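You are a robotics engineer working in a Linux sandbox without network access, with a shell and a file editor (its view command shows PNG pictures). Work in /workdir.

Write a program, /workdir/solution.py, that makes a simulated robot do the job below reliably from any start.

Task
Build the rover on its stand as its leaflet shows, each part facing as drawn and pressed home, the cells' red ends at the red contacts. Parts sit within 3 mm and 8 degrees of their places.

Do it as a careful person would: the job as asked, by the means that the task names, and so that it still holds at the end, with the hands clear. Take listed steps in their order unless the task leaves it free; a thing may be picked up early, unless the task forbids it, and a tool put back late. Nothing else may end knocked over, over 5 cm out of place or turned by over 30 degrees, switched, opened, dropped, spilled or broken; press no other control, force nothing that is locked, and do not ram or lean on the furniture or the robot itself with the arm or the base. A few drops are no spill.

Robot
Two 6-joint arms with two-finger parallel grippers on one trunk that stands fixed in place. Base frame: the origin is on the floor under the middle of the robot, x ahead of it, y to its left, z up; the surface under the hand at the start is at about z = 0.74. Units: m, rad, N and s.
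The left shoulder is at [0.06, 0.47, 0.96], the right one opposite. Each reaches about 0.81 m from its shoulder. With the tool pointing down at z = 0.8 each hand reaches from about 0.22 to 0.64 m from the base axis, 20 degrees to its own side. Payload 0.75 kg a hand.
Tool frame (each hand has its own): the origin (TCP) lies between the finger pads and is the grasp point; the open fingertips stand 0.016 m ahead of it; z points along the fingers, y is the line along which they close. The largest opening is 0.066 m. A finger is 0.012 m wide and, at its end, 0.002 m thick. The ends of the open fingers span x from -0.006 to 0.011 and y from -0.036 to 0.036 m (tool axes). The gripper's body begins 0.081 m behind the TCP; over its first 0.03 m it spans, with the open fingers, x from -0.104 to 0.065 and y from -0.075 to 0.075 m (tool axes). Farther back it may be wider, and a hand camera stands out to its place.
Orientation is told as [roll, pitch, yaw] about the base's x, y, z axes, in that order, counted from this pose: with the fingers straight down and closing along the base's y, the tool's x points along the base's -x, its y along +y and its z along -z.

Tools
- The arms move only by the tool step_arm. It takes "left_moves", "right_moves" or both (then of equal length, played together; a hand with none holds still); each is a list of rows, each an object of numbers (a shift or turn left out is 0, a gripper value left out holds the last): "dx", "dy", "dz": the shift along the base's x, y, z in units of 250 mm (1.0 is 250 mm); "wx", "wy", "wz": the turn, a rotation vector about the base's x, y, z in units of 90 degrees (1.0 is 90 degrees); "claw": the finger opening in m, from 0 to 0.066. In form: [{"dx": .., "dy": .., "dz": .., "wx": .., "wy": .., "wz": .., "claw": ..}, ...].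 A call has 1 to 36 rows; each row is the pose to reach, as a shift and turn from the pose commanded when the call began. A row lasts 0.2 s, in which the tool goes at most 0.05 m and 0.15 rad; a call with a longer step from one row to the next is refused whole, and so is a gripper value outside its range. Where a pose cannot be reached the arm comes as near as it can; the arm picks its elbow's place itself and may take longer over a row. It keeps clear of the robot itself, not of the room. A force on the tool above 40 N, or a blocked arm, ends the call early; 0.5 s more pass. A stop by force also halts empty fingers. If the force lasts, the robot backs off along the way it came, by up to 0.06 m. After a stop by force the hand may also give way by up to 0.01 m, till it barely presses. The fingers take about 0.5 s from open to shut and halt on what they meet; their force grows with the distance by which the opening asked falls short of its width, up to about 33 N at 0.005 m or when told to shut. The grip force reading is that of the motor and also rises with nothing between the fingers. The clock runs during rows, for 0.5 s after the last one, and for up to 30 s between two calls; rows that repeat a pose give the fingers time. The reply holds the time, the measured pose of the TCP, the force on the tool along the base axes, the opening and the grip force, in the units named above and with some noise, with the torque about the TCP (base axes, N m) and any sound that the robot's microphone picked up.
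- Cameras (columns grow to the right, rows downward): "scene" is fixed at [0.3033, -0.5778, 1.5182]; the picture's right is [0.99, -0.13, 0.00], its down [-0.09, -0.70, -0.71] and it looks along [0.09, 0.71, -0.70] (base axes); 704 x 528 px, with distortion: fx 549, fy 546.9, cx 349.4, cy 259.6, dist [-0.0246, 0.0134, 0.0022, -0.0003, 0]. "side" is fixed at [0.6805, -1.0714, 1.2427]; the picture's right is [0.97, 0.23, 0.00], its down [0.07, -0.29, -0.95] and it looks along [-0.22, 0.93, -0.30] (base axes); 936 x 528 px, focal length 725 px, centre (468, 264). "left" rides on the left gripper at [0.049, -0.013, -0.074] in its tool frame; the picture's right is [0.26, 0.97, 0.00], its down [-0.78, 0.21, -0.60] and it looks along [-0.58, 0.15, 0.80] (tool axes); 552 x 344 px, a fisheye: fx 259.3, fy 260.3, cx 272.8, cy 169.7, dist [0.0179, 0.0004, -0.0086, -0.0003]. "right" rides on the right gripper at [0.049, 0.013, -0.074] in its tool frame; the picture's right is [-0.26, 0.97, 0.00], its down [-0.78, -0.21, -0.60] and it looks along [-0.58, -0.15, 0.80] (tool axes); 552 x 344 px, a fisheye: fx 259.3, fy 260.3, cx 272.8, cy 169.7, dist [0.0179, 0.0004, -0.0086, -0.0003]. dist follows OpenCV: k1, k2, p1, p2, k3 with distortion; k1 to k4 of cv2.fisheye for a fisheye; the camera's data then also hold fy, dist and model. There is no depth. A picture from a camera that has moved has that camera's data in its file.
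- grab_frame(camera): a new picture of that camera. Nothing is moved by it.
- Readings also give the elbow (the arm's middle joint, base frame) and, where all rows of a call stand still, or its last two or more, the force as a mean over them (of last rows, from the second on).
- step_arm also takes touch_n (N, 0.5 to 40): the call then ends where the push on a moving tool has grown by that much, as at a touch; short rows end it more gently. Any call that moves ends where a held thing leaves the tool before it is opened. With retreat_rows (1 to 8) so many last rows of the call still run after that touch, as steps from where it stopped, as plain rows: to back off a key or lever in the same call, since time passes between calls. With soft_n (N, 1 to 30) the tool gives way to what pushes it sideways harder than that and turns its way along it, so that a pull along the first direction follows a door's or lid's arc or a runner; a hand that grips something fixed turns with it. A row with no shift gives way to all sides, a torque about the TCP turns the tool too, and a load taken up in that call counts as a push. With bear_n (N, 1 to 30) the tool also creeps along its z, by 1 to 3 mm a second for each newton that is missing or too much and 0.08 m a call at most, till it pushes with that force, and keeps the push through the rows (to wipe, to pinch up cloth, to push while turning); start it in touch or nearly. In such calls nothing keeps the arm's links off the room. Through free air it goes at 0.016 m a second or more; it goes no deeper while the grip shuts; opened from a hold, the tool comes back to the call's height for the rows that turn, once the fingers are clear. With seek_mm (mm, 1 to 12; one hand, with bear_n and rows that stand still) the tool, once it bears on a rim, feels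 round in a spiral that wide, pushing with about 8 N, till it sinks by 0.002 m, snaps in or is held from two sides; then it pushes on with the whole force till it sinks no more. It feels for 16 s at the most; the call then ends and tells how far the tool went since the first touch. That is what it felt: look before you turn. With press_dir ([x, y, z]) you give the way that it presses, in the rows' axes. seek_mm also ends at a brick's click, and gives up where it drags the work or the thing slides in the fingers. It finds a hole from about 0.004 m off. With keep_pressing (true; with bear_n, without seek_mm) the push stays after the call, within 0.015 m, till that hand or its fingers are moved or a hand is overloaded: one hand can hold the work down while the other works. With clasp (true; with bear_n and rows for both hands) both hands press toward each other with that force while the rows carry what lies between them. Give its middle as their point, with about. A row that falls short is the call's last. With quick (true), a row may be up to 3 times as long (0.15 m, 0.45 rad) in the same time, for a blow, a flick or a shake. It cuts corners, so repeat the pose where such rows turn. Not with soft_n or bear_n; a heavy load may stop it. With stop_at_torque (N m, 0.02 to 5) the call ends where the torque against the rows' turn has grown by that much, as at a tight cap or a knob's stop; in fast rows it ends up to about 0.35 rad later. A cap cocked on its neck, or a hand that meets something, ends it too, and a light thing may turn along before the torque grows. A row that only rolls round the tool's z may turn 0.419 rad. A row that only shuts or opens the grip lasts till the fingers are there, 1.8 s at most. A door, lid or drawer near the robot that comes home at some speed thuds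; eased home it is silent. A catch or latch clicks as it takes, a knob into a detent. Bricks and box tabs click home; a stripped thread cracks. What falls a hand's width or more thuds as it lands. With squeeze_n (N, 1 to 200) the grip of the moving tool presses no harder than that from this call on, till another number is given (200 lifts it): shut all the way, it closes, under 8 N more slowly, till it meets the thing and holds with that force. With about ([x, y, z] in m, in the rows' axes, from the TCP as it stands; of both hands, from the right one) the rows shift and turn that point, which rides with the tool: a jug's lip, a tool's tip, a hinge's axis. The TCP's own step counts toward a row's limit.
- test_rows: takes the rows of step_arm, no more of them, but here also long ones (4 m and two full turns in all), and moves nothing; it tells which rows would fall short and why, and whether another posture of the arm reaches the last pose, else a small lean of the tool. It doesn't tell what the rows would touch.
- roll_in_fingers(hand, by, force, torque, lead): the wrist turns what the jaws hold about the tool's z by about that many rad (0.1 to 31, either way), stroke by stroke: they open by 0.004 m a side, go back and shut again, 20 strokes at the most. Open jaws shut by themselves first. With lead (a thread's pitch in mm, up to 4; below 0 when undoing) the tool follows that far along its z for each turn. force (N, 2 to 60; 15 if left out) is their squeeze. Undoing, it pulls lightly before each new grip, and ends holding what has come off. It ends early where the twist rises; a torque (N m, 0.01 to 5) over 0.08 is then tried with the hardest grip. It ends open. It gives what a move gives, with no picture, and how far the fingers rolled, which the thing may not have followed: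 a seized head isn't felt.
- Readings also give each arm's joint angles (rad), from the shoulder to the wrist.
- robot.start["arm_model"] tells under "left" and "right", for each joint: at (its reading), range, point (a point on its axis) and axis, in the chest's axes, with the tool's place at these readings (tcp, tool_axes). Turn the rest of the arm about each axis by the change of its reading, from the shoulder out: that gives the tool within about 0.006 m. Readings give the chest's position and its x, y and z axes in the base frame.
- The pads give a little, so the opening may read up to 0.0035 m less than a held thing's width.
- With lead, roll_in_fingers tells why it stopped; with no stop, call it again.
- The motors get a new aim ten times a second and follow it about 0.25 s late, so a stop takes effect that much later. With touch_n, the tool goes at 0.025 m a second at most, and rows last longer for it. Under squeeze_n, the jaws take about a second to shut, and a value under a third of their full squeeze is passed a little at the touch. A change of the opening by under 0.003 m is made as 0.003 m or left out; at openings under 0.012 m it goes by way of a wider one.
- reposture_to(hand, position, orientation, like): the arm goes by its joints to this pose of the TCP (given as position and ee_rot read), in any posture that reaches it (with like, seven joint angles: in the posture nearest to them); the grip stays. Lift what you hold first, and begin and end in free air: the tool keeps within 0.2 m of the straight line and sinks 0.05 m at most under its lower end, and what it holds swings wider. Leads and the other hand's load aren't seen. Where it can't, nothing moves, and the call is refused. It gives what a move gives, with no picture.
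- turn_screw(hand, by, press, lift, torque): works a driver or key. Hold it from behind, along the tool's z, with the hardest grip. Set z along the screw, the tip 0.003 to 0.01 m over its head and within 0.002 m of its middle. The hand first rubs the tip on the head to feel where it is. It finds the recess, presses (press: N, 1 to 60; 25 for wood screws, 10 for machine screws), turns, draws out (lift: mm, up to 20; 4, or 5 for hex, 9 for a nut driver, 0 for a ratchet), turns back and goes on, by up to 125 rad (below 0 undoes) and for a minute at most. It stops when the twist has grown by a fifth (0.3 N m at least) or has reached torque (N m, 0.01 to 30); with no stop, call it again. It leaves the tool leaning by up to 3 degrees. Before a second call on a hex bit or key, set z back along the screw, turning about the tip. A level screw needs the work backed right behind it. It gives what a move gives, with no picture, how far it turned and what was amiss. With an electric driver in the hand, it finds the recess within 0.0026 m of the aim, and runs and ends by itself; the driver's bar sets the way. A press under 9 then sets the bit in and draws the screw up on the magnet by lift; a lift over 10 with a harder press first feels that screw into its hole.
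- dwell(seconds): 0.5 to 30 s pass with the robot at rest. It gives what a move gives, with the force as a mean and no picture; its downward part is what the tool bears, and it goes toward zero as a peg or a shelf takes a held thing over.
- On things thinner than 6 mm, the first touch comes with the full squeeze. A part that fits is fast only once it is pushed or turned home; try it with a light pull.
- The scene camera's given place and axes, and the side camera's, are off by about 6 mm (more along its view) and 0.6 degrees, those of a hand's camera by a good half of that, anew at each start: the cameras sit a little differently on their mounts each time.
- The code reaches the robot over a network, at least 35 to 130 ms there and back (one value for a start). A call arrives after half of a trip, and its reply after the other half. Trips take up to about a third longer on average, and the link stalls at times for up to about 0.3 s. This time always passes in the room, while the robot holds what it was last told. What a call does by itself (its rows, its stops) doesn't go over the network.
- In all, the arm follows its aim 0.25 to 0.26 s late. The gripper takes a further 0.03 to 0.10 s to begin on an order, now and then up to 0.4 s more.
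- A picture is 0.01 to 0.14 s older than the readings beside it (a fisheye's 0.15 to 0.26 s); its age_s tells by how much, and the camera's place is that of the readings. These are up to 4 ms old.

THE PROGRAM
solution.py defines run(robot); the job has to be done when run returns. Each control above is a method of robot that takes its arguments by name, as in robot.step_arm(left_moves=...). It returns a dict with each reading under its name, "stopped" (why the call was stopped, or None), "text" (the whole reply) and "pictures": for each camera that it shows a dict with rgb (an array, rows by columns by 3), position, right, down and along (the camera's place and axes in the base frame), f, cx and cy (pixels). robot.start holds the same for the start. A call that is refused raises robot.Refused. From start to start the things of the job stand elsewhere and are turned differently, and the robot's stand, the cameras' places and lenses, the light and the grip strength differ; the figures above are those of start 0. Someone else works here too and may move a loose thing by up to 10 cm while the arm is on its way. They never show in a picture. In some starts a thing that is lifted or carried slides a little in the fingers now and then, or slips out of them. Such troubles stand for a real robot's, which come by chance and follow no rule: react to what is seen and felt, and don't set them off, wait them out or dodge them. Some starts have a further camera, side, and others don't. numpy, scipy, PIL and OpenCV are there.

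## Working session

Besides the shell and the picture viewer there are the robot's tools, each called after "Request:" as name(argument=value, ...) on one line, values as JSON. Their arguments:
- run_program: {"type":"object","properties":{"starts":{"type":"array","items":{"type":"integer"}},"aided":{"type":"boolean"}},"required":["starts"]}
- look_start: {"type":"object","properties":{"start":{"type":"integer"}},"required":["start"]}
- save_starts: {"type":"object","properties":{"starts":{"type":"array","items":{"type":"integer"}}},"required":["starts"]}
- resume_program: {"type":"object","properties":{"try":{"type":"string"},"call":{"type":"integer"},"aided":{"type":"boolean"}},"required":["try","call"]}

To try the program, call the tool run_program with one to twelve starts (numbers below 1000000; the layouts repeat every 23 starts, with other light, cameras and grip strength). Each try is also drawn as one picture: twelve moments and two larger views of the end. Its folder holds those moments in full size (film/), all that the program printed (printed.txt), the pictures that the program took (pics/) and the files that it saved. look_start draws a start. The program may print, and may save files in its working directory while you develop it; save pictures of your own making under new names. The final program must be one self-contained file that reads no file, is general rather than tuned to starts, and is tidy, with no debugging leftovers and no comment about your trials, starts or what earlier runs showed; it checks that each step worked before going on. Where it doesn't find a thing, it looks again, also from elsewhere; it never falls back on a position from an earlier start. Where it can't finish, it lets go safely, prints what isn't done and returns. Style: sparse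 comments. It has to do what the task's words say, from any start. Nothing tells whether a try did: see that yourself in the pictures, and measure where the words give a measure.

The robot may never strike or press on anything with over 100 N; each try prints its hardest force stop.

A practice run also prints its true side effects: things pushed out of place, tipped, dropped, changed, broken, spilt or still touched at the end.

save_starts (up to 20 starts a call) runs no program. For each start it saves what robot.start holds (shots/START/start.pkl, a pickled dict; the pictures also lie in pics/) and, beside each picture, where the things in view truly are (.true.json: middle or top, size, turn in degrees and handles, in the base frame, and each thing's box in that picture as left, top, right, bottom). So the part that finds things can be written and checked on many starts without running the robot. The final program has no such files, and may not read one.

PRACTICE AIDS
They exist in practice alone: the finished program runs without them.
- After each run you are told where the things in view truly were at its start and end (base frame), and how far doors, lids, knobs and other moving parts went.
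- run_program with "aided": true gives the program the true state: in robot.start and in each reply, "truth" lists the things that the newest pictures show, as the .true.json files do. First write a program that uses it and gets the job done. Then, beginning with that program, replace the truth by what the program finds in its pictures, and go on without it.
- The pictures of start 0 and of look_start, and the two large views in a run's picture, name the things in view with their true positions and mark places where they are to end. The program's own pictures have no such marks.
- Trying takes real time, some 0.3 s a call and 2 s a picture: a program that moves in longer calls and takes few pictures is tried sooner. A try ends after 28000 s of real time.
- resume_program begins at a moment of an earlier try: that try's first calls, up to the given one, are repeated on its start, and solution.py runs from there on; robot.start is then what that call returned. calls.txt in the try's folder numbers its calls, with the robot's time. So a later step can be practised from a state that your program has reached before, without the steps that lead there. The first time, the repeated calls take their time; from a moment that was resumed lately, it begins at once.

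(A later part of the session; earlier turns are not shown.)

```bash
cd /workdir; sed -n 1,420p src/j_build.py
```

```text
# ---------------------------------------------------------------- handling parts

class OutOfReach(Trouble):
    """No hand can get its fingers round a part."""


STEPS, SETBACKS, FAR, STICKS = 20, 9, 675, ("mast", "bumper")


class Handler(Finder):
    """Picks parts up, regrasps them and sets them down."""

    @staticmethod
    def held(part):
        return part.holder.tool @ part.grip

    @staticmethod
    def pinch(arm, part, G):
        arm.grip(0, 12 if part.kind.edgewise(G) else 200)

    def close_on(self, arm, part, seen, G, width, skew=(0, 0)):
        """From the standoff: moves the fingers round a part seen at this pose and shuts them; gives the grip."""
        T = skewed(seen @ G, skew)
        if not arm.glide(T @ pose((0, 0, -15)), 0.3) or arm.creep(T, PAD, T[:3, 2], 7) > 2.5:
            raise Trouble(f"the fingers can't get round the {part.name}")
        error = between(pose(PAD), inv(G) @ inv(seen) @ arm.tool @ pose(PAD)) * (1, 0, 1, 0, 1, 0)
        self.pinch(arm, part, G)
        dbg("closed", part.name, error[[0, 2]], "gap %.1f of %.1f" % (arm.gap, width), arm.reading("grasp_force"))
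        if not max(0.9 * width - 2.5, 0.15) < arm.gap < width + 3.5:
            raise Trouble(f"the {part.name} isn't between the fingers")
        return inv(G @ nudged(pose(PAD), error) @ pose(-PAD))

    def let_go(self, arm, T):
        """Opens the fingers as far as there is room, leaving their part at pose T, and draws the hand back."""
        part, opening = arm.load, arm.gap + np.array([16, 12, 9, 6.0])
        arm.load = part.holder = None
        roomy = clearance(self.obstacles(part), *hand_at(np.array([arm.tool] * 4), opening, arm.side)) > 1
        part.T = T
        arm.grip(opening[roomy.argmax() if roomy.any() else -1])
        self.withdraw(arm)

    def withdraw(self, arm):
        tool = arm.tool
        ways = [STANDOFF * unit(k * EZ - tool[:3, 2]) for k in (0, 0.4, 1, 3)]
        rooms = [self.room(arm, np.array([arm.joints(shifted(tool, way * k)) for k in (0.25, 0.5, 1)])).min()
                 if np.isfinite(arm.strain(shifted(tool, way)[None])[1][0]) else -np.inf for way in ways]
        arm.glide(shifted(tool, ways[np.argmax(np.minimum(rooms, 1) - np.arange(4) * 0.3)]), 0.2)

    def fetch(self, plan, lift=30 * EZ):
        """Picks a part up from where it was just examined."""
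        part = plan.part
        seen, part.T = part.T, shifted(part.T, -self.sunk(part) * EZ)
        for cost, arm, G, width, skew in plan.picks()[:10]:
            self.park(self.other(arm))
            T, opening = skewed(part.T @ G, skew), width + OPEN + 0.3 * np.abs(skew).sum()
            route = self.route(arm, arm.joints(T @ BACK), opening)
            dbg("pick", part.name, arm.name, "cost %.1f" % cost, skew, width, G[:3, 2], apply(G, PAD), "sunk %.1f" % (seen - part.T)[2, 3], "" if route else "NO ROUTE")
            if route:
                break
        else:
            raise OutOfReach(f"the {part.name} can't be reached")
        try:
            if not arm.follow(route, claw=opening):
                raise Trouble("the arm was stopped on its way")
            seen, score = self.match(part, seen, [self.look(arm, part)], (2, 2, 1), (2, 2, 4))
            if score < FAINTEST:
                raise Trouble(f"the {part.name} isn't where it was seen")
            part.grip = self.close_on(arm, part, seen, G, width, skew)
        except Trouble:
            arm.shunned.append(T)
            arm.grip(opening)
            self.withdraw(arm)
            raise
        arm.load, part.holder, part.width, part.likeness = part, arm, width, score
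        arm.glide(shifted(arm.tool, lift), 0.2)
        try:
            self.check_grip(arm)
        except Missing:
            arm.shunned.append(T)
            raise

    def check_grip(self, arm, witness=None):
        """Looks at how the part sits in the fingers, with the other hand's camera too if that is the witness."""
        part = arm.load
        pictures = [self.look(hand, part) for hand in (witness, arm) if hand]
        pictures, tool = [p for p in pictures[:-1] if p.sighted] + pictures[-1:], arm.tool
        alone, T = len(pictures) == 1, tool @ part.grip
        seen, score = self.match(part, T, pictures, (2, 0.5, 1.5) if alone else 2.5, (2, 6, 2) if alone else (3, 6, 3), tool[:3, :3])
        if score < 0.6 * part.likeness or not alone:
            wider = self.match(part, T, pictures, (6, 1.5, 6), (6, 25, 6), tool[:3, :3])
            seen, score = wider if wider[1] > score + 0.1 else (seen, score)
        dbg("grip" if alone else "watch", part.name, "%.2f" % score, "gap %.1f" % arm.gap, ang(between(part.grip @ pose(part.kind.tip), inv(tool) @ seen @ pose(part.kind.tip))), "BLIND" * bool(witness and alone))
        if arm.gap < 0.6 and (part.width > 3 or score < FAINTEST):
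            part.T = T
            arm.load = part.holder = None
            raise Missing(part, "has slipped out")
        if score > 0.1:
            part.grip, part.likeness = inv(tool) @ seen, score if alone else part.likeness

    def carry(self, arm, T):
        """Brings the held part to a pose."""
        self.travel(arm, arm.joints(T @ inv(arm.load.grip)), pace=0.7)
        self.check_grip(arm)

    def hand_over(self, giver, T, G, width):
        part, taker = giver.load, self.other(giver)
        self.carry(giver, T)
        self.travel(taker, taker.joints(self.held(part) @ G @ BACK), width + OPEN)
        seen, score = self.match(part, self.held(part), [self.look(taker, part)], 2, 2)
        try:
            if score < FAINTEST:
                raise Trouble(f"the {taker.name} hand can't make out the {part.name}")
            grip = self.close_on(taker, part, seen, G, width)
            giver.grip(part.width + OPEN)
            if giver.gap < part.width + OPEN / 2:
                self.pinch(giver, part, inv(part.grip))
                raise Trouble("the fingers are in each other's way")
        except Trouble:
            taker.grip(width + OPEN)
            taker.glide(taker.tool @ BACK, 0.3)
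            raise
        giver.load, taker.load = None, part
        part.holder, part.grip, part.width, part.likeness = taker, grip, width, score
        giver.glide(giver.tool @ BACK, 0.2)
        giver.glide(giver.tool @ BACK)
        self.park(giver)
        self.check_grip(taker)

    def set_down(self, arm, T):
        part = arm.load
        self.carry(arm, shifted(T, 30 * EZ))
        arm.glide(shifted(T, 8 * EZ) @ inv(part.grip), 0.3)
        arm.creep(shifted(T, -1.5 * EZ) @ inv(part.grip), apply(part.grip, part.shape.middle), -EZ)
        self.let_go(arm, self.held(part))

    def put_aside(self, arm):
        plan = Plan(self, arm.load)
        self.park(self.other(arm))
        for flat in (True, False):
            costs, Ts = plan.lay_downs(arm, inv(arm.load.grip), arm.load.width, flat)
            if len(costs):
                return self.set_down(arm, Ts[costs.argmin()])
        raise Trouble(f"no place to leave the {arm.load.name}")

    def forward(self, plan, finish):
        """Finishes a plan with the grasp that holds the part, or has it grasped anew where that is the better way."""
        part = plan.part
        arm, G = part.holder, inv(part.grip)
        if arm.gap > part.width + 0.6 + self.leeway:
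            self.put_aside(arm)
            raise Trouble(f"the {part.name} sat askew in the fingers")
        direct = plan.ending(arm, G[None], np.array([part.width]), 1.5)[0]
        ways = [(direct.min(), finish, [plan.goals[direct.argmin()]])]
        if direct.min() > RELAY:
            for _ in range(3):
                ways += [(cost, self.hand_over, rest) for cost, *rest in plan.meetings(arm, G, part.width)[:1]]
                ways += [(cost, self.set_down, rest) for cost, *rest in plan.relays(arm, G, part.width)[:1]]
                if min(way[0] for way in ways) < np.inf:
                    break
                plan.sweep({arm: plan.grasps.costs for arm in self.arms})
        cost, action, arguments = min(ways, key=lambda way: way[0])
        dbg("next", part.name, arm.name, [(getattr(way[1], "__name__", "finish"), round(float(way[0]), 1)) for way in ways])
        if np.isinf(cost):
            return self.put_aside(arm)
        self.park(self.other(arm))
        return action(arm, *arguments)

    def persist(self, name, step, near=(0, 0, 0)):
        """Repeats a step on a loose part until it succeeds, with a little less room to spare after each setback."""
        setbacks, fumbles, shaken, reason = 0, 0, False, f"the {name} isn't in place"
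        for arm in self.arms:
            arm.shunned = []
        for _ in range(STEPS):
            spare, self.leeway = [part for part in self.parts if part.name == name and not part.seat], min(setbacks / 2, 2)
            part = min(spare, key=lambda part: -1 if part.holder else np.inf if part.T is None else length(part.middle - near))
            if part.T is None:
                self.search(spare)
                continue
            try:
                for arm in self.arms:
                    if arm.load and shaken:
                        self.check_grip(arm)
                    if arm.load and (arm.load is not part or fumbles > 1):
                        self.put_aside(arm)
                fumbles, shaken = fumbles if part.holder else 0, False
                if step(part):
                    return
            except Missing as trouble:
                dbg("!!", trouble)
                spot, trouble.part.T, reason = trouble.part.middle, None, trouble
                self.survey(spot)
            except Trouble as trouble:
                dbg("!!", trouble)
                setbacks, fumbles, shaken, reason = setbacks + 1, fumbles + 1, True, trouble
                if part.seat:
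                    return
                if setbacks == SETBACKS:
                    break
        raise Trouble(reason)

    # ------------------------------------------------------------ parts that lie too far away

    def stroke(self, arm, goal):
        """Feels for the mat with the end of the held part and draws it along just above."""
        (start, way), stick = goal, arm.load
        self.carry(arm, shifted(start, 35 * EZ))
        T, feet = start @ inv(stick.grip), apply(start, stick.kind.corners)
        foot = apply(inv(T), feet[feet[:, 2].argmin()])
        height = min(cast(self.bodies(), corner + EZ, -EZ[None])[0][0] - 1 for corner in feet)
        if not arm.glide(shifted(T, 10 * EZ), 0.3):
            raise Trouble("the arm was stopped on its way")
        arm.creep(shifted(T, -(height + 4) * EZ), foot, -EZ)
        arm.ease(foot, -EZ)
        T = shifted(arm.tool, (height + 1.5) * EZ)
        dbg("stroke", stick.name, arm.name, way, "height %.1f" % apply(arm.tool, foot)[2])
        drawn = arm.glide(T, 0.1) and arm.glide(shifted(T, way + STROKE_GAP * unit(way)), 0.12)
        arm.glide(shifted(arm.tool, 35 * EZ - 5 * unit(way)), 0.2)
        return way if drawn else way / 2

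    def raking(self, part):
        """The best plan for pushing a part toward the robot with a long one."""
        plans = [(DETOUR, None)]
        sticks = [other for other in self.parts if other.name in STICKS and other.T is not None and not other.seat and other is not part]
        for stick in [stick for stick in sticks if stick.holder] or sticks:
            with contextlib.suppress(Trouble):
                plan = Raking(self, stick, part)
                plans.append((0 if stick.holder else min((way[0] for way in plan.picks()), default=np.inf), plan))
        dbg("rake", part.name, part.middle, [(plan and plan.part.name, round(float(cost), 1)) for cost, plan in plans])
        plan = min(plans, key=lambda pair: pair[0])[1]
        if not plan:
            raise Trouble(f"the {part.name} can't be reached")
        return plan

    def rake(self, part):
        def stroke(arm, goal):
            part.T = shifted(part.T, self.stroke(arm, goal))
            return True

        def step(stick):
            if stick.holder:
                return self.forward(plan, stroke)
            self.examine(stick)
            self.fetch(plan)

        for _ in range(3):
            plan = self.raking(part)
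            self.persist(plan.part.name, step)
            self.examine(part)
            if self.remoteness(part.middle) < FAR:
                break

    def obtain(self, plan):
        """Picks a part up, or rakes it in where no hand gets to it."""
        try:
            self.fetch(plan)
        except OutOfReach:
            if self.remoteness(plan.part.middle) < FAR and self.leeway < 1.5:
                raise
            self.rake(plan.part)

    def bring_near(self, part):
        if part.holder:
            self.put_aside(part.holder)
        elif self.remoteness(part.middle) > FAR:
            self.examine(part)
            self.obtain(Plan(self, part))
        return not part.holder and self.remoteness(part.middle) <= FAR and not any(arm.load for arm in self.arms)


# ---------------------------------------------------------------- building

# Steps of push and of the rubbing force across it, in newtons.
FEELING = (6, 0), (7, 1.5), (7, 2.5), (7, 2.5), (8, 3.5)
PRESSING = (13, 0), (19, 0), (24, 0), (28, 0), (28, 2), (31, 0), (30, 3)
HOLDING = 9


class Builder(Handler):
    """Sets the parts in and presses them home."""

    def place(self, seat, like, height=0.0):
        return shifted(self.rover @ seat.T @ like, -height * seat.push)

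    def touch(self, arm, spots, costs, way, avoid=None):
        """Sets the fingertips on the best of these spots; gives the point of the tool that touches."""
        Ts, tips, costs = touches(arm, spots, costs, way, self.obstacles(), avoid)
        for T, tip, cost in zip(Ts[:40:4], tips[::4], costs[::4]):
            route = self.route(arm, arm.joints(shifted(T, -30 * way)), 0)
            if route and arm.follow(route, claw=0):
                self.look(arm)
                dbg("touch", arm.name, apply(T, tip), T[:3, 2], "cost %.1f" % cost, "gap %.1f" % arm.gap)
                if arm.glide(shifted(T, -8 * way), 0.3):
                    arm.creep(shifted(T, 5 * way), tip, way, 5)
                    return tip
        raise Trouble(f"the {arm.name} hand finds no way to press")

    @staticmethod
    def lift_off(arm, point, way):
        """Takes the fingertips off again, standing them more upright where they cling."""
        arm.ease(point, way)
        begin = arm.tool @ pose(point)
        for turn in (0, 12, 24):
            T = nudged(begin, np.r_[0, 0, 0, unit(np.cross(begin[:3, 2], way)) * turn * DEG]) @ pose(-point)
            if turn:
                arm.glide(T, 0.2)
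            arm.glide(shifted(T, -9 * way), 0.1)
            dbg("  lift", arm.name, turn, "%.1f" % apart(T, arm.tool)[0], arm.force)
            if apart(T, arm.tool)[0] > 6 or arm.force @ way < 4:
                break
        arm.glide(shifted(arm.tool, -22 * way), 0.2)

    def swept(self, arm, seat):
        """Spheres that fill the room which an arm takes as it works at a seat."""
        tools = [shifted(arm.tool, k * seat.push) for k in (-20, 0, seat.depth + 12)]
        centres, radii = self.bulk(arm, np.array([arm.joints(T) for T in tools]))
        return centres.reshape(-1, 3), np.tile(radii, len(tools))

    @contextlib.contextmanager
    def steadied(self, worker, seat):
        """Holds the chassis down with the other hand where a push could tip it; tells whether a push is safe."""
        arm, tip = self.other(worker), None
        if seat.overhangs:
            spots = apply(self.rover, np.c_[RESTS, np.full(len(RESTS), 200)])
            spots[:, 2] -= [cast(self.bodies(), spot + (0, 2, 0), -EZ[None])[0][0] for spot in spots]
            with contextlib.suppress(Trouble):
                tip = self.touch(arm, spots, (130 / (spots[:, 0] - STAND_END)) ** 2, -EZ, self.swept(worker, seat))
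                for _ in range(2):
                    arm.bear(HOLDING, tip, -EZ)
            dbg("hold" if tip is not None else "no hold")
        yield tip is not None or not seat.overhangs
        if tip is not None:
            self.lift_off(arm, tip, -EZ)

    def watch(self, arm, seat, eyes):
        """Looks at the held part from a second side too, another one than the last of these eyes."""
        part, helper = arm.load, self.other(arm)
        marks = apply(self.held(part), np.vstack([part.skin[:6], [part.kind.tip] * 3]))
        with contextlib.suppress(Trouble):
            self.go_to_view(helper, marks, 160 + part.shape.radius / 3, elevation=35, but=[part],
                            unlike=[(arm.tool @ arm.mount)[:3, 3]] + eyes[-1:], avoid=self.swept(arm, seat))
            eyes.append((helper.tool @ helper.mount)[:3, 3])
            dbg("  eyes", length(eyes[-1] - marks.mean(0)), np.degrees(np.arccos(unit(eyes[-1] - marks.mean(0)) @ unit((arm.tool @ arm.mount)[:3, 3] - marks.mean(0)))))
        self.check_grip(arm, helper)

    def line_up(self, arm, seat, like, eyes):
        """Holds the part just off its socket."""
        part = arm.load
        for again in (False, True, True):
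            if not arm.glide(self.place(seat, like, seat.depth + 10) @ inv(part.grip), 0.2):
                raise Trouble("the arm was stopped on its way")
            grip = part.grip
            if again:
                self.check_grip(arm, self.other(arm))
            else:
                self.watch(arm, seat, eyes)
            if (np.array(part.kind.gap(grip, part.grip)) < (2.5, 2.5 * DEG)).all():
                break
        if not arm.reaches(self.place(seat, like, -2) @ inv(part.grip)):
            arm.shunned.append(arm.tool)
            raise Trouble(f"the {part.name} doesn't reach its seat as it is held")

    def drive(self, arm, seat, goal, firmly):
        """Feels for the socket and, once the part stands in it, presses it in."""
        part, snaps, way = arm.load, self.link.snaps, seat.push
        point, target = apply(part.grip, part.kind.tip), apply(goal, part.kind.tip)

        def errors():
            error = target - apply(arm.tool, point)
            dbg("  feel", -error, "push %.1f" % arm.push(way), arm.force)
            return error @ way, error - (error @ way) * way

        arm.creep(goal @ inv(part.grip), point, way, seat.depth)
        left, aside = errors()
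        for force, rub in FEELING:
            if left < seat.inside or length(aside) > 5 or self.link.snaps > snaps:
                break
            firmly &= arm.bear(force, point, way, rub, unit(aside) * np.clip(1.5 * length(aside) - 0.8, 0, 2.5))
            left, aside = errors()
        if firmly and left < seat.inside + 1.4 and length(aside) < 3.5:
            self.press(arm, point, way, left, snaps)
        arm.ease(point, way)

    def press(self, arm, point, way, travel, snaps):
        """Pushes ever harder until a part has snapped home since that count, or gives way where it shouldn't."""
        begin, self.link.jolted = apply(arm.tool, point), True
        for force, rub in PRESSING:
            moved = apply(arm.tool, point) - begin
            if self.link.snaps > snaps or length(np.cross(moved, way)) > 5 or moved @ way > travel + 3 + 0.2 * arm.push(way):
                break
            if not arm.bear(force, point, way, rub):
                break
            dbg("  press", apply(arm.tool, point) - begin, "push %.1f" % arm.push(way), arm.force, self.link.snaps - snaps)

    def perched(self, part, seat, T):
        """Whether a part at pose T stands in its socket."""
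        goal = self.place(seat, pose())
        error = apply(T, part.kind.tip) - apply(goal, part.kind.tip)
        return (part.kind.gap(T, goal)[1] < 8 * DEG and length(np.cross(error, seat.push)) < 2.2
                and -3 < -error @ seat.push < seat.inside + 0.5)

    def settle(self, part, seat):
        part.seat, part.T = seat, self.place(seat, pose())

    def insert(self, seat, arm, like):
        """Sets the held part in its socket and lets go once it has snapped home or stands there safely."""
        part, snaps, eyes = arm.load, self.link.snaps, []
        part.pressed = 0
        self.carry(arm, self.place(seat, like, seat.depth + 25))
        for attempt in range(3):
            self.line_up(arm, seat, like, eyes)
            dbg("peck", part.name, attempt)
            astray = 0.5 * attempt * unit(np.cross(seat.push, RANDOM.normal(size=3)))
            with self.steadied(arm, seat) as safe:
                self.drive(arm, seat, shifted(self.place(seat, like), astray), safe)
            if self.link.snaps <= snaps:
                self.watch(arm, seat, eyes)
                dbg("unsnapped", part.name, ang(between(self.place(seat, like) @ pose(part.kind.tip), self.held(part) @ pose(part.kind.tip))))
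            if self.link.snaps > snaps or self.perched(part, seat, self.held(part)):
```

```bash
cd /workdir; sed -n 420,500p src/j_build.py; cat t_dev.py
```

```text
            if self.link.snaps > snaps or self.perched(part, seat, self.held(part)):
                self.let_go(arm, self.held(part))
                if self.link.snaps > snaps:
                    self.settle(part, seat)
                self.look(arm)
                dbg_after(self, arm, part, seat, like)
                return
            arm.glide(shifted(arm.tool, -(seat.depth + 5) * seat.push), 0.1)
        arm.shunned.append(self.place(seat, like) @ inv(part.grip))
        raise Trouble(f"the {part.name} doesn't go in")

    def press_home(self, part, seat):
        """Presses a part that stands in its socket home with the fingertips."""
        goal, snaps = self.place(seat, pose()), self.link.snaps
        height = (apply(goal, part.kind.tip) - apply(part.T, part.kind.tip)) @ seat.push
        spots, costs = apply(goal, seat.tops) - height * seat.push, np.zeros(len(seat.tops))
        arm = min(self.arms, key=lambda arm: touches(arm, spots, costs, seat.push, self.obstacles())[2].min(initial=99)
                  + unsteadiness(self.other(arm), seat))
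        self.park(self.other(arm))
        tip = self.touch(arm, spots, costs, seat.push)
        arm.shunned.append(arm.tool)
        with self.steadied(arm, seat) as safe:
            if safe:
                self.press(arm, tip, seat.push, max(height, 0) + 1, snaps)
                part.pressed += 1
            arm.ease(tip, seat.push)
        self.lift_off(arm, tip, seat.push)
        if self.link.snaps > snaps:
            self.settle(part, seat)
        self.look(arm)
        dbg("pressed home", part.name, bool(part.seat), "%.1f" % height)

    def advance(self, seat, part):
        """Takes a part one step toward its seat; True once it is home."""
        if part.holder:
            self.forward(Seating(self, part, seat), functools.partial(self.insert, seat))
            return bool(part.seat)
        self.examine(part)
        shift, turn = part.kind.gap(part.T, self.place(seat, pose()))
        dbg("lies", part.name, "%.1f %.1f" % (shift, turn / DEG), part.pressed)
        if not self.perched(part, seat, part.T):
            self.obtain(Seating(self, part, seat))
        elif part.pressed < 3:
            self.press_home(part, seat)
        elif shift < 2 and turn < 4 * DEG:
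            self.settle(part, seat)
        else:
            self.fetch(Seating(self, part, seat), -(seat.depth + 12) * seat.push)
        return bool(part.seat)

    def fill(self, seat):
        if seat is SEATS[0] or seat.name == "bumper":
            # Only the bumper can rake the mast in, so the mast comes near while the bumper is still loose.
            with contextlib.suppress(Trouble):
                self.persist("mast", self.bring_near)
        self.persist(seat.name, functools.partial(self.advance, seat), seat.T[:3, 3])

    def finish(self):
        """Lays down whatever is still held and takes the hands away."""
        for arm in sorted(self.arms, key=lambda arm: bool(arm.load)):
            with contextlib.suppress(Trouble):
                if arm.load:
                    self.put_aside(arm)
            with contextlib.suppress(Trouble):
                self.park(arm)


def run(robot):
    builder = Builder(robot, [Part(seat.name) for seat in SEATS])
    try:
        builder.survey(pictures=builder.set_up())
        for seat in SEATS:
            builder.fill(seat)
    except Trouble as trouble:
        print(f"Not finished: {trouble}. Not in place:", ", ".join(part.name for part in builder.parts if not part.seat))
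    builder.finish()
import pickle, time, re, traceback, os, resource
np.set_printoptions(precision=1, suppress=True, linewidth=250)
DEV = dict(b=None, lines=[], pics=[], matches=[], calls=[], shots=[], truth={}, failed=[])
def ang(step): return np.array(step) * [1, 1, 1, 57.3, 57.3, 57.3]
def extra(r):
    return " | ".join(l for l in r["text"].split("\n") if not re.match(r"(t|left_[a-z_ ]+|right_[a-z_ ]+|chest [a-z]+|.* joints allow a turn.*|stops so far):", l))[:300]
def dbg(*a):
    b = DEV["b"]
    if a[0] == "after": a += ("rss", resource.getrusage(0).ru_maxrss // 1000)
    line = "%4.0f c%d p%d " % (b.link.reply["t"], len(DEV["calls"]), len(DEV["pics"]) - 1) + " ".join(str(x) for x in a)
    open("dbg.txt", "a").write(line + "\n")
def dbg_match(part, T, found, pictures, outlines, score):
    ims = []
    for picture, outline in zip(pictures, outlines):
        X = apply(found, part.shape.middle); c = picture.project(X)[0]; r = 1.25 * part.shape.radius * picture.focal[0] / length(X - picture.T[:3, 3]) + 12; k = 260 / (2 * r)
        M = np.array([[k, 0, 130 - k * c[0]], [0, k, 130 - k * c[1]]]); im = cv2.warpAffine((255 * (picture.rgb / 255.) ** .65).astype(np.uint8), M, (260, 260), flags=cv2.INTER_CUBIC)
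        for uv, a in list(zip(outline.pixels @ M[:, :2].T + M[:, 2], outline.weights)): cv2.circle(im, tuple((uv * 16).astype(int)), 10, (0, 255, 0) if a > .4 else (255, 0, 255), -1, cv2.LINE_AA, 4)
        text = "p%d %s %.2f w%.2f" % (len(DEV["pics"]) - 1, part.name, score, outline.weights.mean() if len(outline.weights) else 0)
        cv2.putText(im, text, (3, 14), 0, .42, (0, 0, 0), 3); cv2.putText(im, text, (3, 14), 0, .42, (255, 255, 0), 1); ims.append(im)
    os.makedirs("m", exist_ok=True); cv2.imwrite("m/%03d_%03d.jpg" % (len(DEV["pics"]) - 1, len(DEV["matches"])), np.hstack(ims)[..., ::-1])
    DEV["matches"].append(dict(pic=len(DEV["pics"]) - 1, name=part.name, prior=T, found=found, score=score, cam=[p.T for p in pictures], grey=[p.grey for p in pictures], w=[o.weights.mean() if len(o.weights) else 0 for o in outlines]))
def dbg_after(b, arm, part, seat, like):
    pictures = [p for p in (b.look(hand, part) for hand in b.arms) if p.sighted]
    if pictures:
        seen, score = b.match(part, part.T, pictures, 2, 3); goal = b.place(seat, pose())
        dbg("after", part.name, bool(part.seat), len(pictures), "%.2f" % score, apply(seen, part.kind.tip) - apply(goal, part.kind.tip), "%.1f" % (part.kind.gap(seen, goal)[1] / DEG), "w", np.array(DEV["matches"][-1]["w"]) * 10)
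class TimeUp(Exception): pass
_fill = Builder.fill
def _go_on(self, seat):
    try: _fill(self, seat)
    except Trouble as trouble:
        dbg("GAVE UP", seat.name, trouble); DEV["failed"].append(seat.name); self.finish()
        spare = [p for p in self.parts if p.name == seat.name and not p.seat]
        part = min(spare, key=lambda p: -1 if p.holder else np.inf if p.T is None else length(p.middle - seat.T[:3, 3])); part.seat = "abandoned"
        if part.holder: part.holder.grip(66); part.holder.load = part.holder = None; part.T = None
        if part.T is None: part.T = pose((0, 0, -500))
        if seat.name == "computer": raise
Builder.fill = _go_on
def dbg_step(arm, left, aside, turn, way):
    b = DEV["b"]
    open("steps.txt", "a").write("%4.0f c%d %s left %.1f aside %s turn %s push %.1f F %s lag %s\n" % (b.link.reply["t"], len(DEV["calls"]), arm.name, left, aside, turn * 57.3, arm.push(way), arm.force, arm.lag * 1e3))
def dbg_sight(arm, b, T, outline, doubt):
    open("sight.txt", "a").write("%4.0f p%d %s doubt %.1f jolted %d step %s n %.0f w %.2f\n" % (b.link.reply["t"], len(DEV["pics"]) - 1, arm.name, doubt, b.link.jolted, ang(between(b.rover, T)), outline.weights.sum(), outline.weights.mean() if len(outline.weights) else 0))
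class Spy:
    def __init__(s, robot): s.r, s.start, s.Refused = robot, robot.start, robot.Refused
    def step_arm(s, **k):
        r = s.r.step_arm(**k); DEV["calls"].append((k, {a: v for a, v in r.items() if a not in ("pictures", "truth")})); DEV["shots"].append([a.aim for a in DEV["b"].arms])
        if r["t"] > 3600: raise TimeUp()
        if r["stopped"] or re.search("heard|reach|crack|clear|short", extra(r)): dbg("  ~", r["stopped"], extra(r))
        return r
    def grab_frame(s, camera):
        r = s.r.grab_frame(camera=camera); b = DEV["b"]; DEV["calls"].append((camera, None)); d = r["pictures"][camera]
        DEV["pics"].append(dict(cam=camera, data={k: v for k, v in d.items() if k != "rgb"}, jpg=cv2.imencode(".png", d["rgb"])[1], truth=r.get("truth"), q=[a.q for a in b.arms], gap=[a.gap for a in b.arms], tool=[a.tool for a in b.arms],
                                mount=[a.mount for a in b.arms], scene=b.scene_camera, rover=b.rover, easel=[T for _, T in b.easel], parts=[(p.name, p.T, p.holder and p.holder.name, p.grip, bool(p.seat)) for p in b.parts]))
        return r
_run, _init = run, Bench.__init__
def _spy_init(self, robot, parts):
    DEV["b"] = self; _init(self, robot, parts)
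Bench.__init__ = _spy_init
def run(robot):
    t0 = time.process_time()
    try: _run(Spy(robot))
    except Exception: print(traceback.format_exc()[-900:])
    b = DEV["b"]
    print("t %.0f cpu %.0f pics %d calls %d seated %d" % (b.link.reply["t"], time.process_time() - t0, len(DEV["pics"]), len(DEV["calls"]), sum(isinstance(p.seat, Seat) for p in b.parts)), DEV["failed"], "rss", resource.getrusage(0).ru_maxrss // 1000)
    pickle.dump(dict(aims=DEV["shots"], pics=DEV["pics"], matches=DEV["matches"], calls=DEV["calls"], arms=[dict(mount=a.mount, shoulder=a.chain.shoulder, heading=a.chain.heading, sightings=a.calibration.sightings) for a in b.arms]), open("log.pkl", "wb"))
```

```bash
cd /workdir; cat src/e_arm.py
```

```text
# ---------------------------------------------------------------- arms

# Per joint: rad per N m of weight and of push, and the lag that friction causes without a load.
SAG = np.array([0, 2.6, 2.4, 10, 7, 15]) / 1000
GIVE = np.array([14, 3.4, 2.7, 11, 7, 20]) / 1000
PLAY = np.array([1.2, 3.5, 3, 2.3, 3.3, 2.5]) / 1000
BIG = np.array([False, True, True, False, False, False])
LEAST_BEND = 0.4
PEDESTAL = np.array([170.0, 830.0])


def gravity_torque(chain, q):
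    upper, fore, _, R, elbow, wrist = chain.links(q)
    J, tcp, torque = chain.jacobian(q), wrist + R[:, 2] * HAND_LENGTH, np.zeros(6)
    for mass, at, joints in ((0.8, chain.shoulder + upper @ (20, 0, 206), 2), (0.75, elbow + fore[:, 2] * 190, 3),
                             (0.12, wrist + R[:, 2] * 45, 5), (0.6, tcp + R @ (-24, 0, -90), 6)):
        weight = -9.81e-3 * mass * EZ
        torque[:joints] += (np.r_[weight, np.cross(at - tcp, weight)] @ J)[:joints]
    return torque


class Calibration:
    """Where the fingers truly are at given joint readings, learnt from pictures of the chassis."""

    LOCAL = np.array([0.04, 0.06, 0.06, 0.15, 0.15, 0.2]) * DEG
    SPAN = np.array([0.25, 0.25, 0.3, 0.5, 0.5, 0.7])
    PROBES = RANDOM.uniform((-0.4, 0.6, 0.45, -1.3, 0.5, -3), (1.2, 1.2, 1.3, 1.3, 1.9, 3), (50, 6))

    def __init__(self, chain):
        self.chain, self.offsets, self.drift, self.sightings = chain, np.zeros(6), np.zeros((16, 3)), []

    def features(self, q):
        """The nudges that each source of error, at its usual size, gives the tool."""
        q = q + self.offsets
        upper, fore, _, R, _, wrist = self.chain.links(q)
        J, torque, nothing = self.chain.jacobian(q), gravity_torque(self.chain, q), np.zeros((3, 2))
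        reach = wrist + R[:, 2] * HAND_LENGTH - self.chain.shoulder
        return np.hstack([
            J * np.array([1, 1.5, 2, 3, 3, 3]) * DEG,
            np.r_[np.diag([12.0, 12, 3]), np.zeros((3, 3))],
            np.array([np.r_[np.cross(e, reach), e] for e in (EX, EY)]).T * 0.3 * DEG,
            np.r_[np.c_[upper[:, 2], fore[:, 2]], nothing] * 2,
            np.r_[R, np.zeros((3, 3))] * 2,
            np.r_[nothing, R[:, :2]] * 0.5 * DEG,
            (J * torque)[:, 1:] * np.array([0.2, 0.5, 2, 2, 5]) * DEG,
            (J * np.tanh(torque / (1, 1, 1, 0.05, 0.05, 0.01)))[:, 3:] * 0.5 * DEG]), J * self.LOCAL

    def kinship(self, a, b):
        return np.exp(-0.5 * (((a[:, None] - b) / self.SPAN) ** 2).sum(2)).repeat(6, 0).repeat(6, 1)

    def add(self, q, T, info):
        self.sightings = self.sightings[:12] + self.sightings[12:][-70:] + [(q, T, info)]
        self.qs = np.array([q for q, _, _ in self.sightings])
        for again in (True, False):
            F, local = (np.vstack(x) for x in zip(*map(self.features, self.qs)))
            covariance = F @ F.T + local @ local.T * self.kinship(self.qs, self.qs)
            errors = []
            for k, (q, T, info) in enumerate(self.sightings):
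                rows = slice(6 * k, 6 * k + 6)
                covariance[rows, rows] += (np.linalg.inv(info + belief(50, 20)) + np.linalg.inv(belief(0.2, 0.08))
                                           + 0.3 * local[rows] @ local[rows].T)
                errors.append(between(self.chain.forward(q + self.offsets), T) + self.chain.jacobian(q + self.offsets) @ self.offsets)
            self.F, self.local, self.inverse = F, local, np.linalg.inv(covariance)
            self.weights = self.inverse @ np.concatenate(errors)
            if again:
                self.offsets = (F.T @ self.weights)[:6] * np.array([1, 1.5, 2, 3, 3, 3]) * DEG
        Ts = np.array([self.predict(q)[0] for q in self.PROBES])
        wrists = (self.chain.forward(self.PROBES + self.offsets) - Ts)[:, :3] @ (0, 0, -HAND_LENGTH, 1)
        self.drift = np.linalg.lstsq(Ts.reshape(-1, 16), wrists, rcond=None)[0]

    def rough(self, Ts):
        """The chain's joint angles for many tool poses, and the distance from shoulder to wrist."""
        return self.chain.solve(poses(Ts[..., :3, 3] + Ts.reshape(*Ts.shape[:-2], 16) @ self.drift, Ts[..., :3, :3]))

    def predict(self, q):
        """The tool's pose and its covariance."""
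        T, (F, local) = self.chain.forward(q + self.offsets), self.features(q)
        covariance = F @ F.T + 1.3 * local @ local.T
        if not self.sightings:
            return T, covariance
        shared = F @ self.F.T + local @ self.local.T * self.kinship(q[None], self.qs)
        step = shared @ self.weights - self.chain.jacobian(q + self.offsets) @ self.offsets
        return nudged(T, step), covariance - shared @ self.inverse @ shared.T


class Trouble(Exception):
    """A step didn't work."""


class Link:
    """The robot, its latest readings, the count of parts heard to snap home, and whether the chassis may have slid."""

    def __init__(self, robot):
        self.robot, self.reply, self.snaps, self.jolted = robot, robot.start, 0, False

    def listen(self, reply):
        sounds = "".join(line for line in reply.get("text", "").splitlines() if line.startswith("heard"))
        self.snaps += ("snap" in sounds) - ("pop" in sounds)
        return reply

    def step(self, **arguments):
        self.reply = self.listen(self.robot.step_arm(**arguments))
        self.jolted |= bool(self.reply["stopped"])
        return self.reply

    def picture(self, camera):
        return Picture(self.listen(self.robot.grab_frame(camera=camera))["pictures"][camera])


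class Arm:
    """q is the joint readings, aim the joint angles last commanded, tool the fingers' true pose."""

    def __init__(self, link, name):
        self.link, self.name, self.side = link, name, -1 if name == "left" else 1
        start = link.reply
        shoulder = np.array(start["chest position"]) + np.array(start["arm_model"][name]["point"][1]) @ np.array(start["chest axes"])
        self.motors = Chain(self.side, shoulder * 1000)
        self.mount = nominal_mount(self.side)
        self.aim, self.idle, self.drag = self.q - self.sag(self.q), self.force, self.torques
        self.grey, self.load, self.shunned = None, None, []
        self.home = self.motors.solve(pose((300, -480 * self.side, 1010), TOOL_DOWN))[0]
        self.set_origin(pose())

    def set_origin(self, T):
        self.chain = Chain(self.side, apply(inv(T), self.motors.shoulder), -rotvec(T)[2])
        self.calibration = Calibration(self.chain)

    def reading(self, name):
        return np.array(self.link.reply[f"{self.name}_{name}"])

    @property
    def q(self):
        R = Rotation.from_euler("xyz", self.reading("ee_rot")).as_matrix() @ TOOL_DOWN
        return self.motors.solve(pose(self.reading("position") * 1000, R))[0]

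    @property
    def gap(self):
        return float(self.reading("finger_gap")) * 1000

    @property
    def force(self):
        return self.reading("ft_force")

    @property
    def torques(self):
        """What the motors give beyond the arm's weight."""
        J = self.motors.jacobian(self.q)
        return -(self.force @ J[:3] / 1000 + self.reading("torque") @ J[3:])

    @property
    def tool(self):
        return self.calibration.predict(self.q)[0]

    @property
    def lag(self):
        return self.aim + self.sag(self.q) - self.q

    def sag(self, q):
        return SAG * gravity_torque(self.motors, q)

    def play(self, q):
        return PLAY + 0.58 * BIG * np.abs(self.sag(q))

    def tare(self):
        """Takes the present readings for friction alone."""
        self.idle, self.drag = self.force, self.torques

    def push(self, way):
        return (self.idle - self.force) @ way

    def jacobian(self, q, point):
        q = q + self.calibration.offsets
        return lever(self.chain.forward(q)[:3, :3] @ point) @ self.chain.jacobian(q)

    def turns(self, q, step, point, free=PLAY > 0):
        """Changes of the free joints that come nearest to nudging a point of the tool, with the elbow kept bent."""
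        weights, change = np.array([1, 1, 1, 30, 30, 30.0]), np.zeros(6)
        J = weights[:, None] * self.jacobian(q, point)
        change[free] = np.linalg.lstsq(J[:, free], weights * step, rcond=None)[0]
        if change[2] < min(LEAST_BEND - q[2], 0):
            change, free = np.eye(6)[2] * min(LEAST_BEND - q[2], 0), free & (np.arange(6) != 2)
            change[free] = np.linalg.lstsq(J[:, free], weights * step - J @ change, rcond=None)[0]
        return change

    def joints(self, T):
        """Joint readings for a tool pose; at the end of its reach the tool leans instead."""
        q = self.calibration.rough(T)[0] - self.calibration.offsets
        q += max(LEAST_BEND - q[2], 0) * np.array([0, -0.5, 1, 0, 0, 0])
        for _ in range(4):
            change = self.turns(q, between(self.calibration.predict(q)[0] @ pose(PAD), T @ pose(PAD)), PAD)
            q += change * min(1, 0.1 / (np.abs(change).max() + 1e-9))
        return q

    def reaches(self, T):
        q = self.joints(T)
        return apart(self.calibration.predict(q)[0], T)[1] < 2 * DEG and within_range(q)

    def pedestal_room(self, q):
        """Room between the hand and the robot's own stand, as the robot reckons it."""
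        Ts, (centres, radii, _) = self.motors.forward(q), hand_spheres(self.side)
        outside = centres[radii > 20] @ np.swapaxes(Ts[..., :3:2, :3], -1, -2) + Ts[..., None, :3:2, 3] - PEDESTAL
        return (length(outside.clip(0)) - radii[radii > 20]).min(-1)

    def strain(self, Ts):
        """Rough joint readings for many tool poses, and how awkward each is; inf where out of reach."""
        true, reach = self.calibration.rough(Ts)
        q = true - self.calibration.offsets
        room = np.minimum(q - JOINT_RANGE[:, 0], JOINT_RANGE[:, 1] - q)
        room[..., 2] = np.minimum(room[..., 2], np.minimum(q[..., 2], true[..., 2]) - 0.46)
        room[..., 3] -= 0.5
        room[..., 4] = np.minimum(room[..., 4], q[..., 4] - 0.2)
        cost = (np.maximum(1 - room / (0.2, 0.1, 0.4, 0.6, 0.3, 0.3), 0) ** 2).sum(-1)
        ok = (room.min(-1) > 0.04) & (reach > 280)
        ok[ok] = self.pedestal_room(q[ok]) > 18
        return q, np.where(ok, cost, np.inf)

    def limb(self, q):
        """Spheres along the forearm."""
        *_, elbow, wrist = self.chain.links(q + self.calibration.offsets)
        return elbow[..., None, :] + (wrist - elbow)[..., None, :] * np.linspace(0, 0.8, 5)[:, None], np.full(5, 50.0)

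    # ------------------------------------------------------------ free moves

    def send(self, aims, claw=None, **options):
        """Commands joint angles row by row; False if that was cut short."""
        fine = []
        for a, b in zip([self.aim, *aims], aims):
            pieces = int(max(np.array(apart(*self.motors.forward([a, b]))) / (47, 0.143))) + 1
            fine += list(np.linspace(a, b, pieces + 1)[1:])
        while fine:
            count = 20 if len(fine) > 22 else len(fine)
            start, rows = self.motors.forward(self.aim), []
            for aim in self.motors.forward(fine[:count]):
                step = between(start, aim) / (250, 250, 250, np.pi / 2, np.pi / 2, np.pi / 2)
                rows.append(dict(zip(("dx", "dy", "dz", "wx", "wy", "wz"), step.tolist())))
                if claw is not None:
                    rows[-1]["claw"] = float(np.clip(claw, 0, 66)) / 1000
            reply = self.link.step(**{f"{self.name}_moves": rows}, **options)
            if reply["stopped"] or "out of reach" in reply["text"]:
                self.aim = self.q
                return False
            self.aim, fine = fine[count - 1], fine[count:]
        return True

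    def grip(self, claw, squeeze=200):
        self.send([self.aim] * 3, claw, squeeze_n=squeeze)

    def spaced(self, path, pace):
        """Joint angles for the rows along a path, eased at both ends."""
        fine = np.vstack([np.linspace(a, b, int(np.abs(b - a).max() / 0.02) + 2) for a, b in zip(path, path[1:])])
        Ts = self.motors.forward(fine)
        turn = np.linalg.norm(np.diff(Ts[:, :3, :3], axis=0), axis=(1, 2)) / np.sqrt(2)
        shift = np.linalg.norm(np.diff(Ts[:, :3, 3], axis=0), axis=1)
        way = np.r_[0, np.cumsum(np.max([shift / 45, turn / 0.14, np.abs(np.diff(fine, axis=0)).max(1) / 0.2], 0) / pace + 1e-9)]
        n = int(np.ceil(way[-1] + (1 if way[-1] > 1 else 0)))
        strides = np.r_[0.5, np.ones(n - 2), 0.5] if n > 1 else np.ones(1)
        marks = np.cumsum(strides) / strides.sum() * way[-1]
        return np.stack([np.interp(marks, way, column) for column in fine.T], 1)

    def follow(self, path, pace=1.0, claw=None):
        """Runs through joint waypoints, allowing for sag and friction; False if that was cut short."""
        begin = anchor = self.q
        aims, sense = [], np.clip(self.lag / self.play(begin), -1, 1)
        for q in self.spaced([begin, *path], pace):
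            moved = np.abs(q - anchor) > 0.001
            sense, anchor = np.where(moved, np.sign(q - anchor), sense), np.where(moved, q, anchor)
            aims.append(q - self.sag(q) + sense * self.play(q))
        if not self.send(aims + aims[-1:], claw):
            return False
        # A lag that friction can't explain means that the command isn't where it was thought to be.
        play, lag = self.play(self.q), self.lag
        likely = lag - 0.3 * (lag - sense * play) * (sense * (self.q - begin) > 0.05)
        self.aim = self.aim + np.clip(likely, -play - 0.006, play + 0.006) - lag
        self.tare()
        return True

    def glide(self, T, pace=0.5, claw=None):
        """Goes to a tool pose in a straight line."""
        now = self.tool
        step = between(now, T)
        count = int(np.linalg.norm(step[:3]) / 20) + 1
        return self.follow([self.joints(nudged(now, step * k / count)) for k in range(1, count + 1)], pace, claw)

    # ------------------------------------------------------------ fine moves

    def shift(self, step, point):
        """Nudges a point of the tool; the big joints stick when they turn back, so they are spared small turns."""
        q, lag = self.q, self.lag
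        change = self.turns(q, step, point)
        change = self.turns(q, step, point, ~(BIG & (change * lag < 0) & (np.abs(change) < 0.004)))
        change *= min(1, 0.03 / (np.abs(change).max() + 1e-9))
        sense = np.sign(change) * (np.abs(change) > 0.001)
        return self.inch(change + sense * np.maximum(0.7 * self.play(q) - sense * lag, 0))

    def inch(self, *changes):
        """Changes the aim; False after a stop, unless that was only for the lag which a firm push brings."""
        if self.send([self.aim + change for change in changes + changes[-1:]]):
            return True
        reason = self.link.reply["stopped"] or ""
        self.send([self.q - self.sag(self.q)] * 2)
        return "blocked" in reason

    def creep(self, T, point, way, short=0.0):
        """Steers a point of the tool along a way to its place at pose T, or to a touch; gives the distance left.

        Where it would get within the distance short of that place while off its line, it first corrects that."""
        before, stride, waited = np.inf, 0, 0
        for _ in range(40):
            error = between(self.tool @ pose(point), T @ pose(point))
            left = error[:3] @ way
            aside = error[:3] - left * way
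            stalled = before - left < 0.35 * stride and stride > 1
            if 1.2 < before - left < np.inf and left > short + 1:
                self.tare()
            dbg_step(self, left, aside, error[3:], way)
            if left < 0.5 or self.push(way) > (3.5 if stalled else 10) or length(self.force - self.idle) > 22:
                break
            stride = min(left, np.clip(left - short - 1, 2, 4))
            if left - stride < short < left - 0.3 and length(aside) > 0.7 and waited < 4:
                stride, waited = 0.3, waited + 1
            before = left
            if not self.shift(np.r_[(0.8 if left > short - 1.5 else 0.3) * aside + stride * way, 0.6 * error[3:]], point):
                break
        return left

    def bear(self, force, point, way, rub=0.0, aside=0.0):
        """Sets the motors to push along a way, and a little aside; a force of the size rub circles round that push."""
        J, across = self.jacobian(self.q, point)[:3] / 1000, swing(EZ, way)[:, :2].T
        change = GIVE * ((force * way + aside) @ J + (force > 0) * BIG * self.drag - self.torques)
        angles = np.arange(12 if rub else 0) * 40 * DEG + RANDOM.uniform(0, 7)
        return self.inch(0.65 * change, change, *change + GIVE * (rub * np.c_[np.cos(angles), np.sin(angles)] @ across @ J), change)

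    def ease(self, point, way):
        for _ in range(3):
            if self.push(way) < 2.5:
                break
            self.bear(0, point, way)
```

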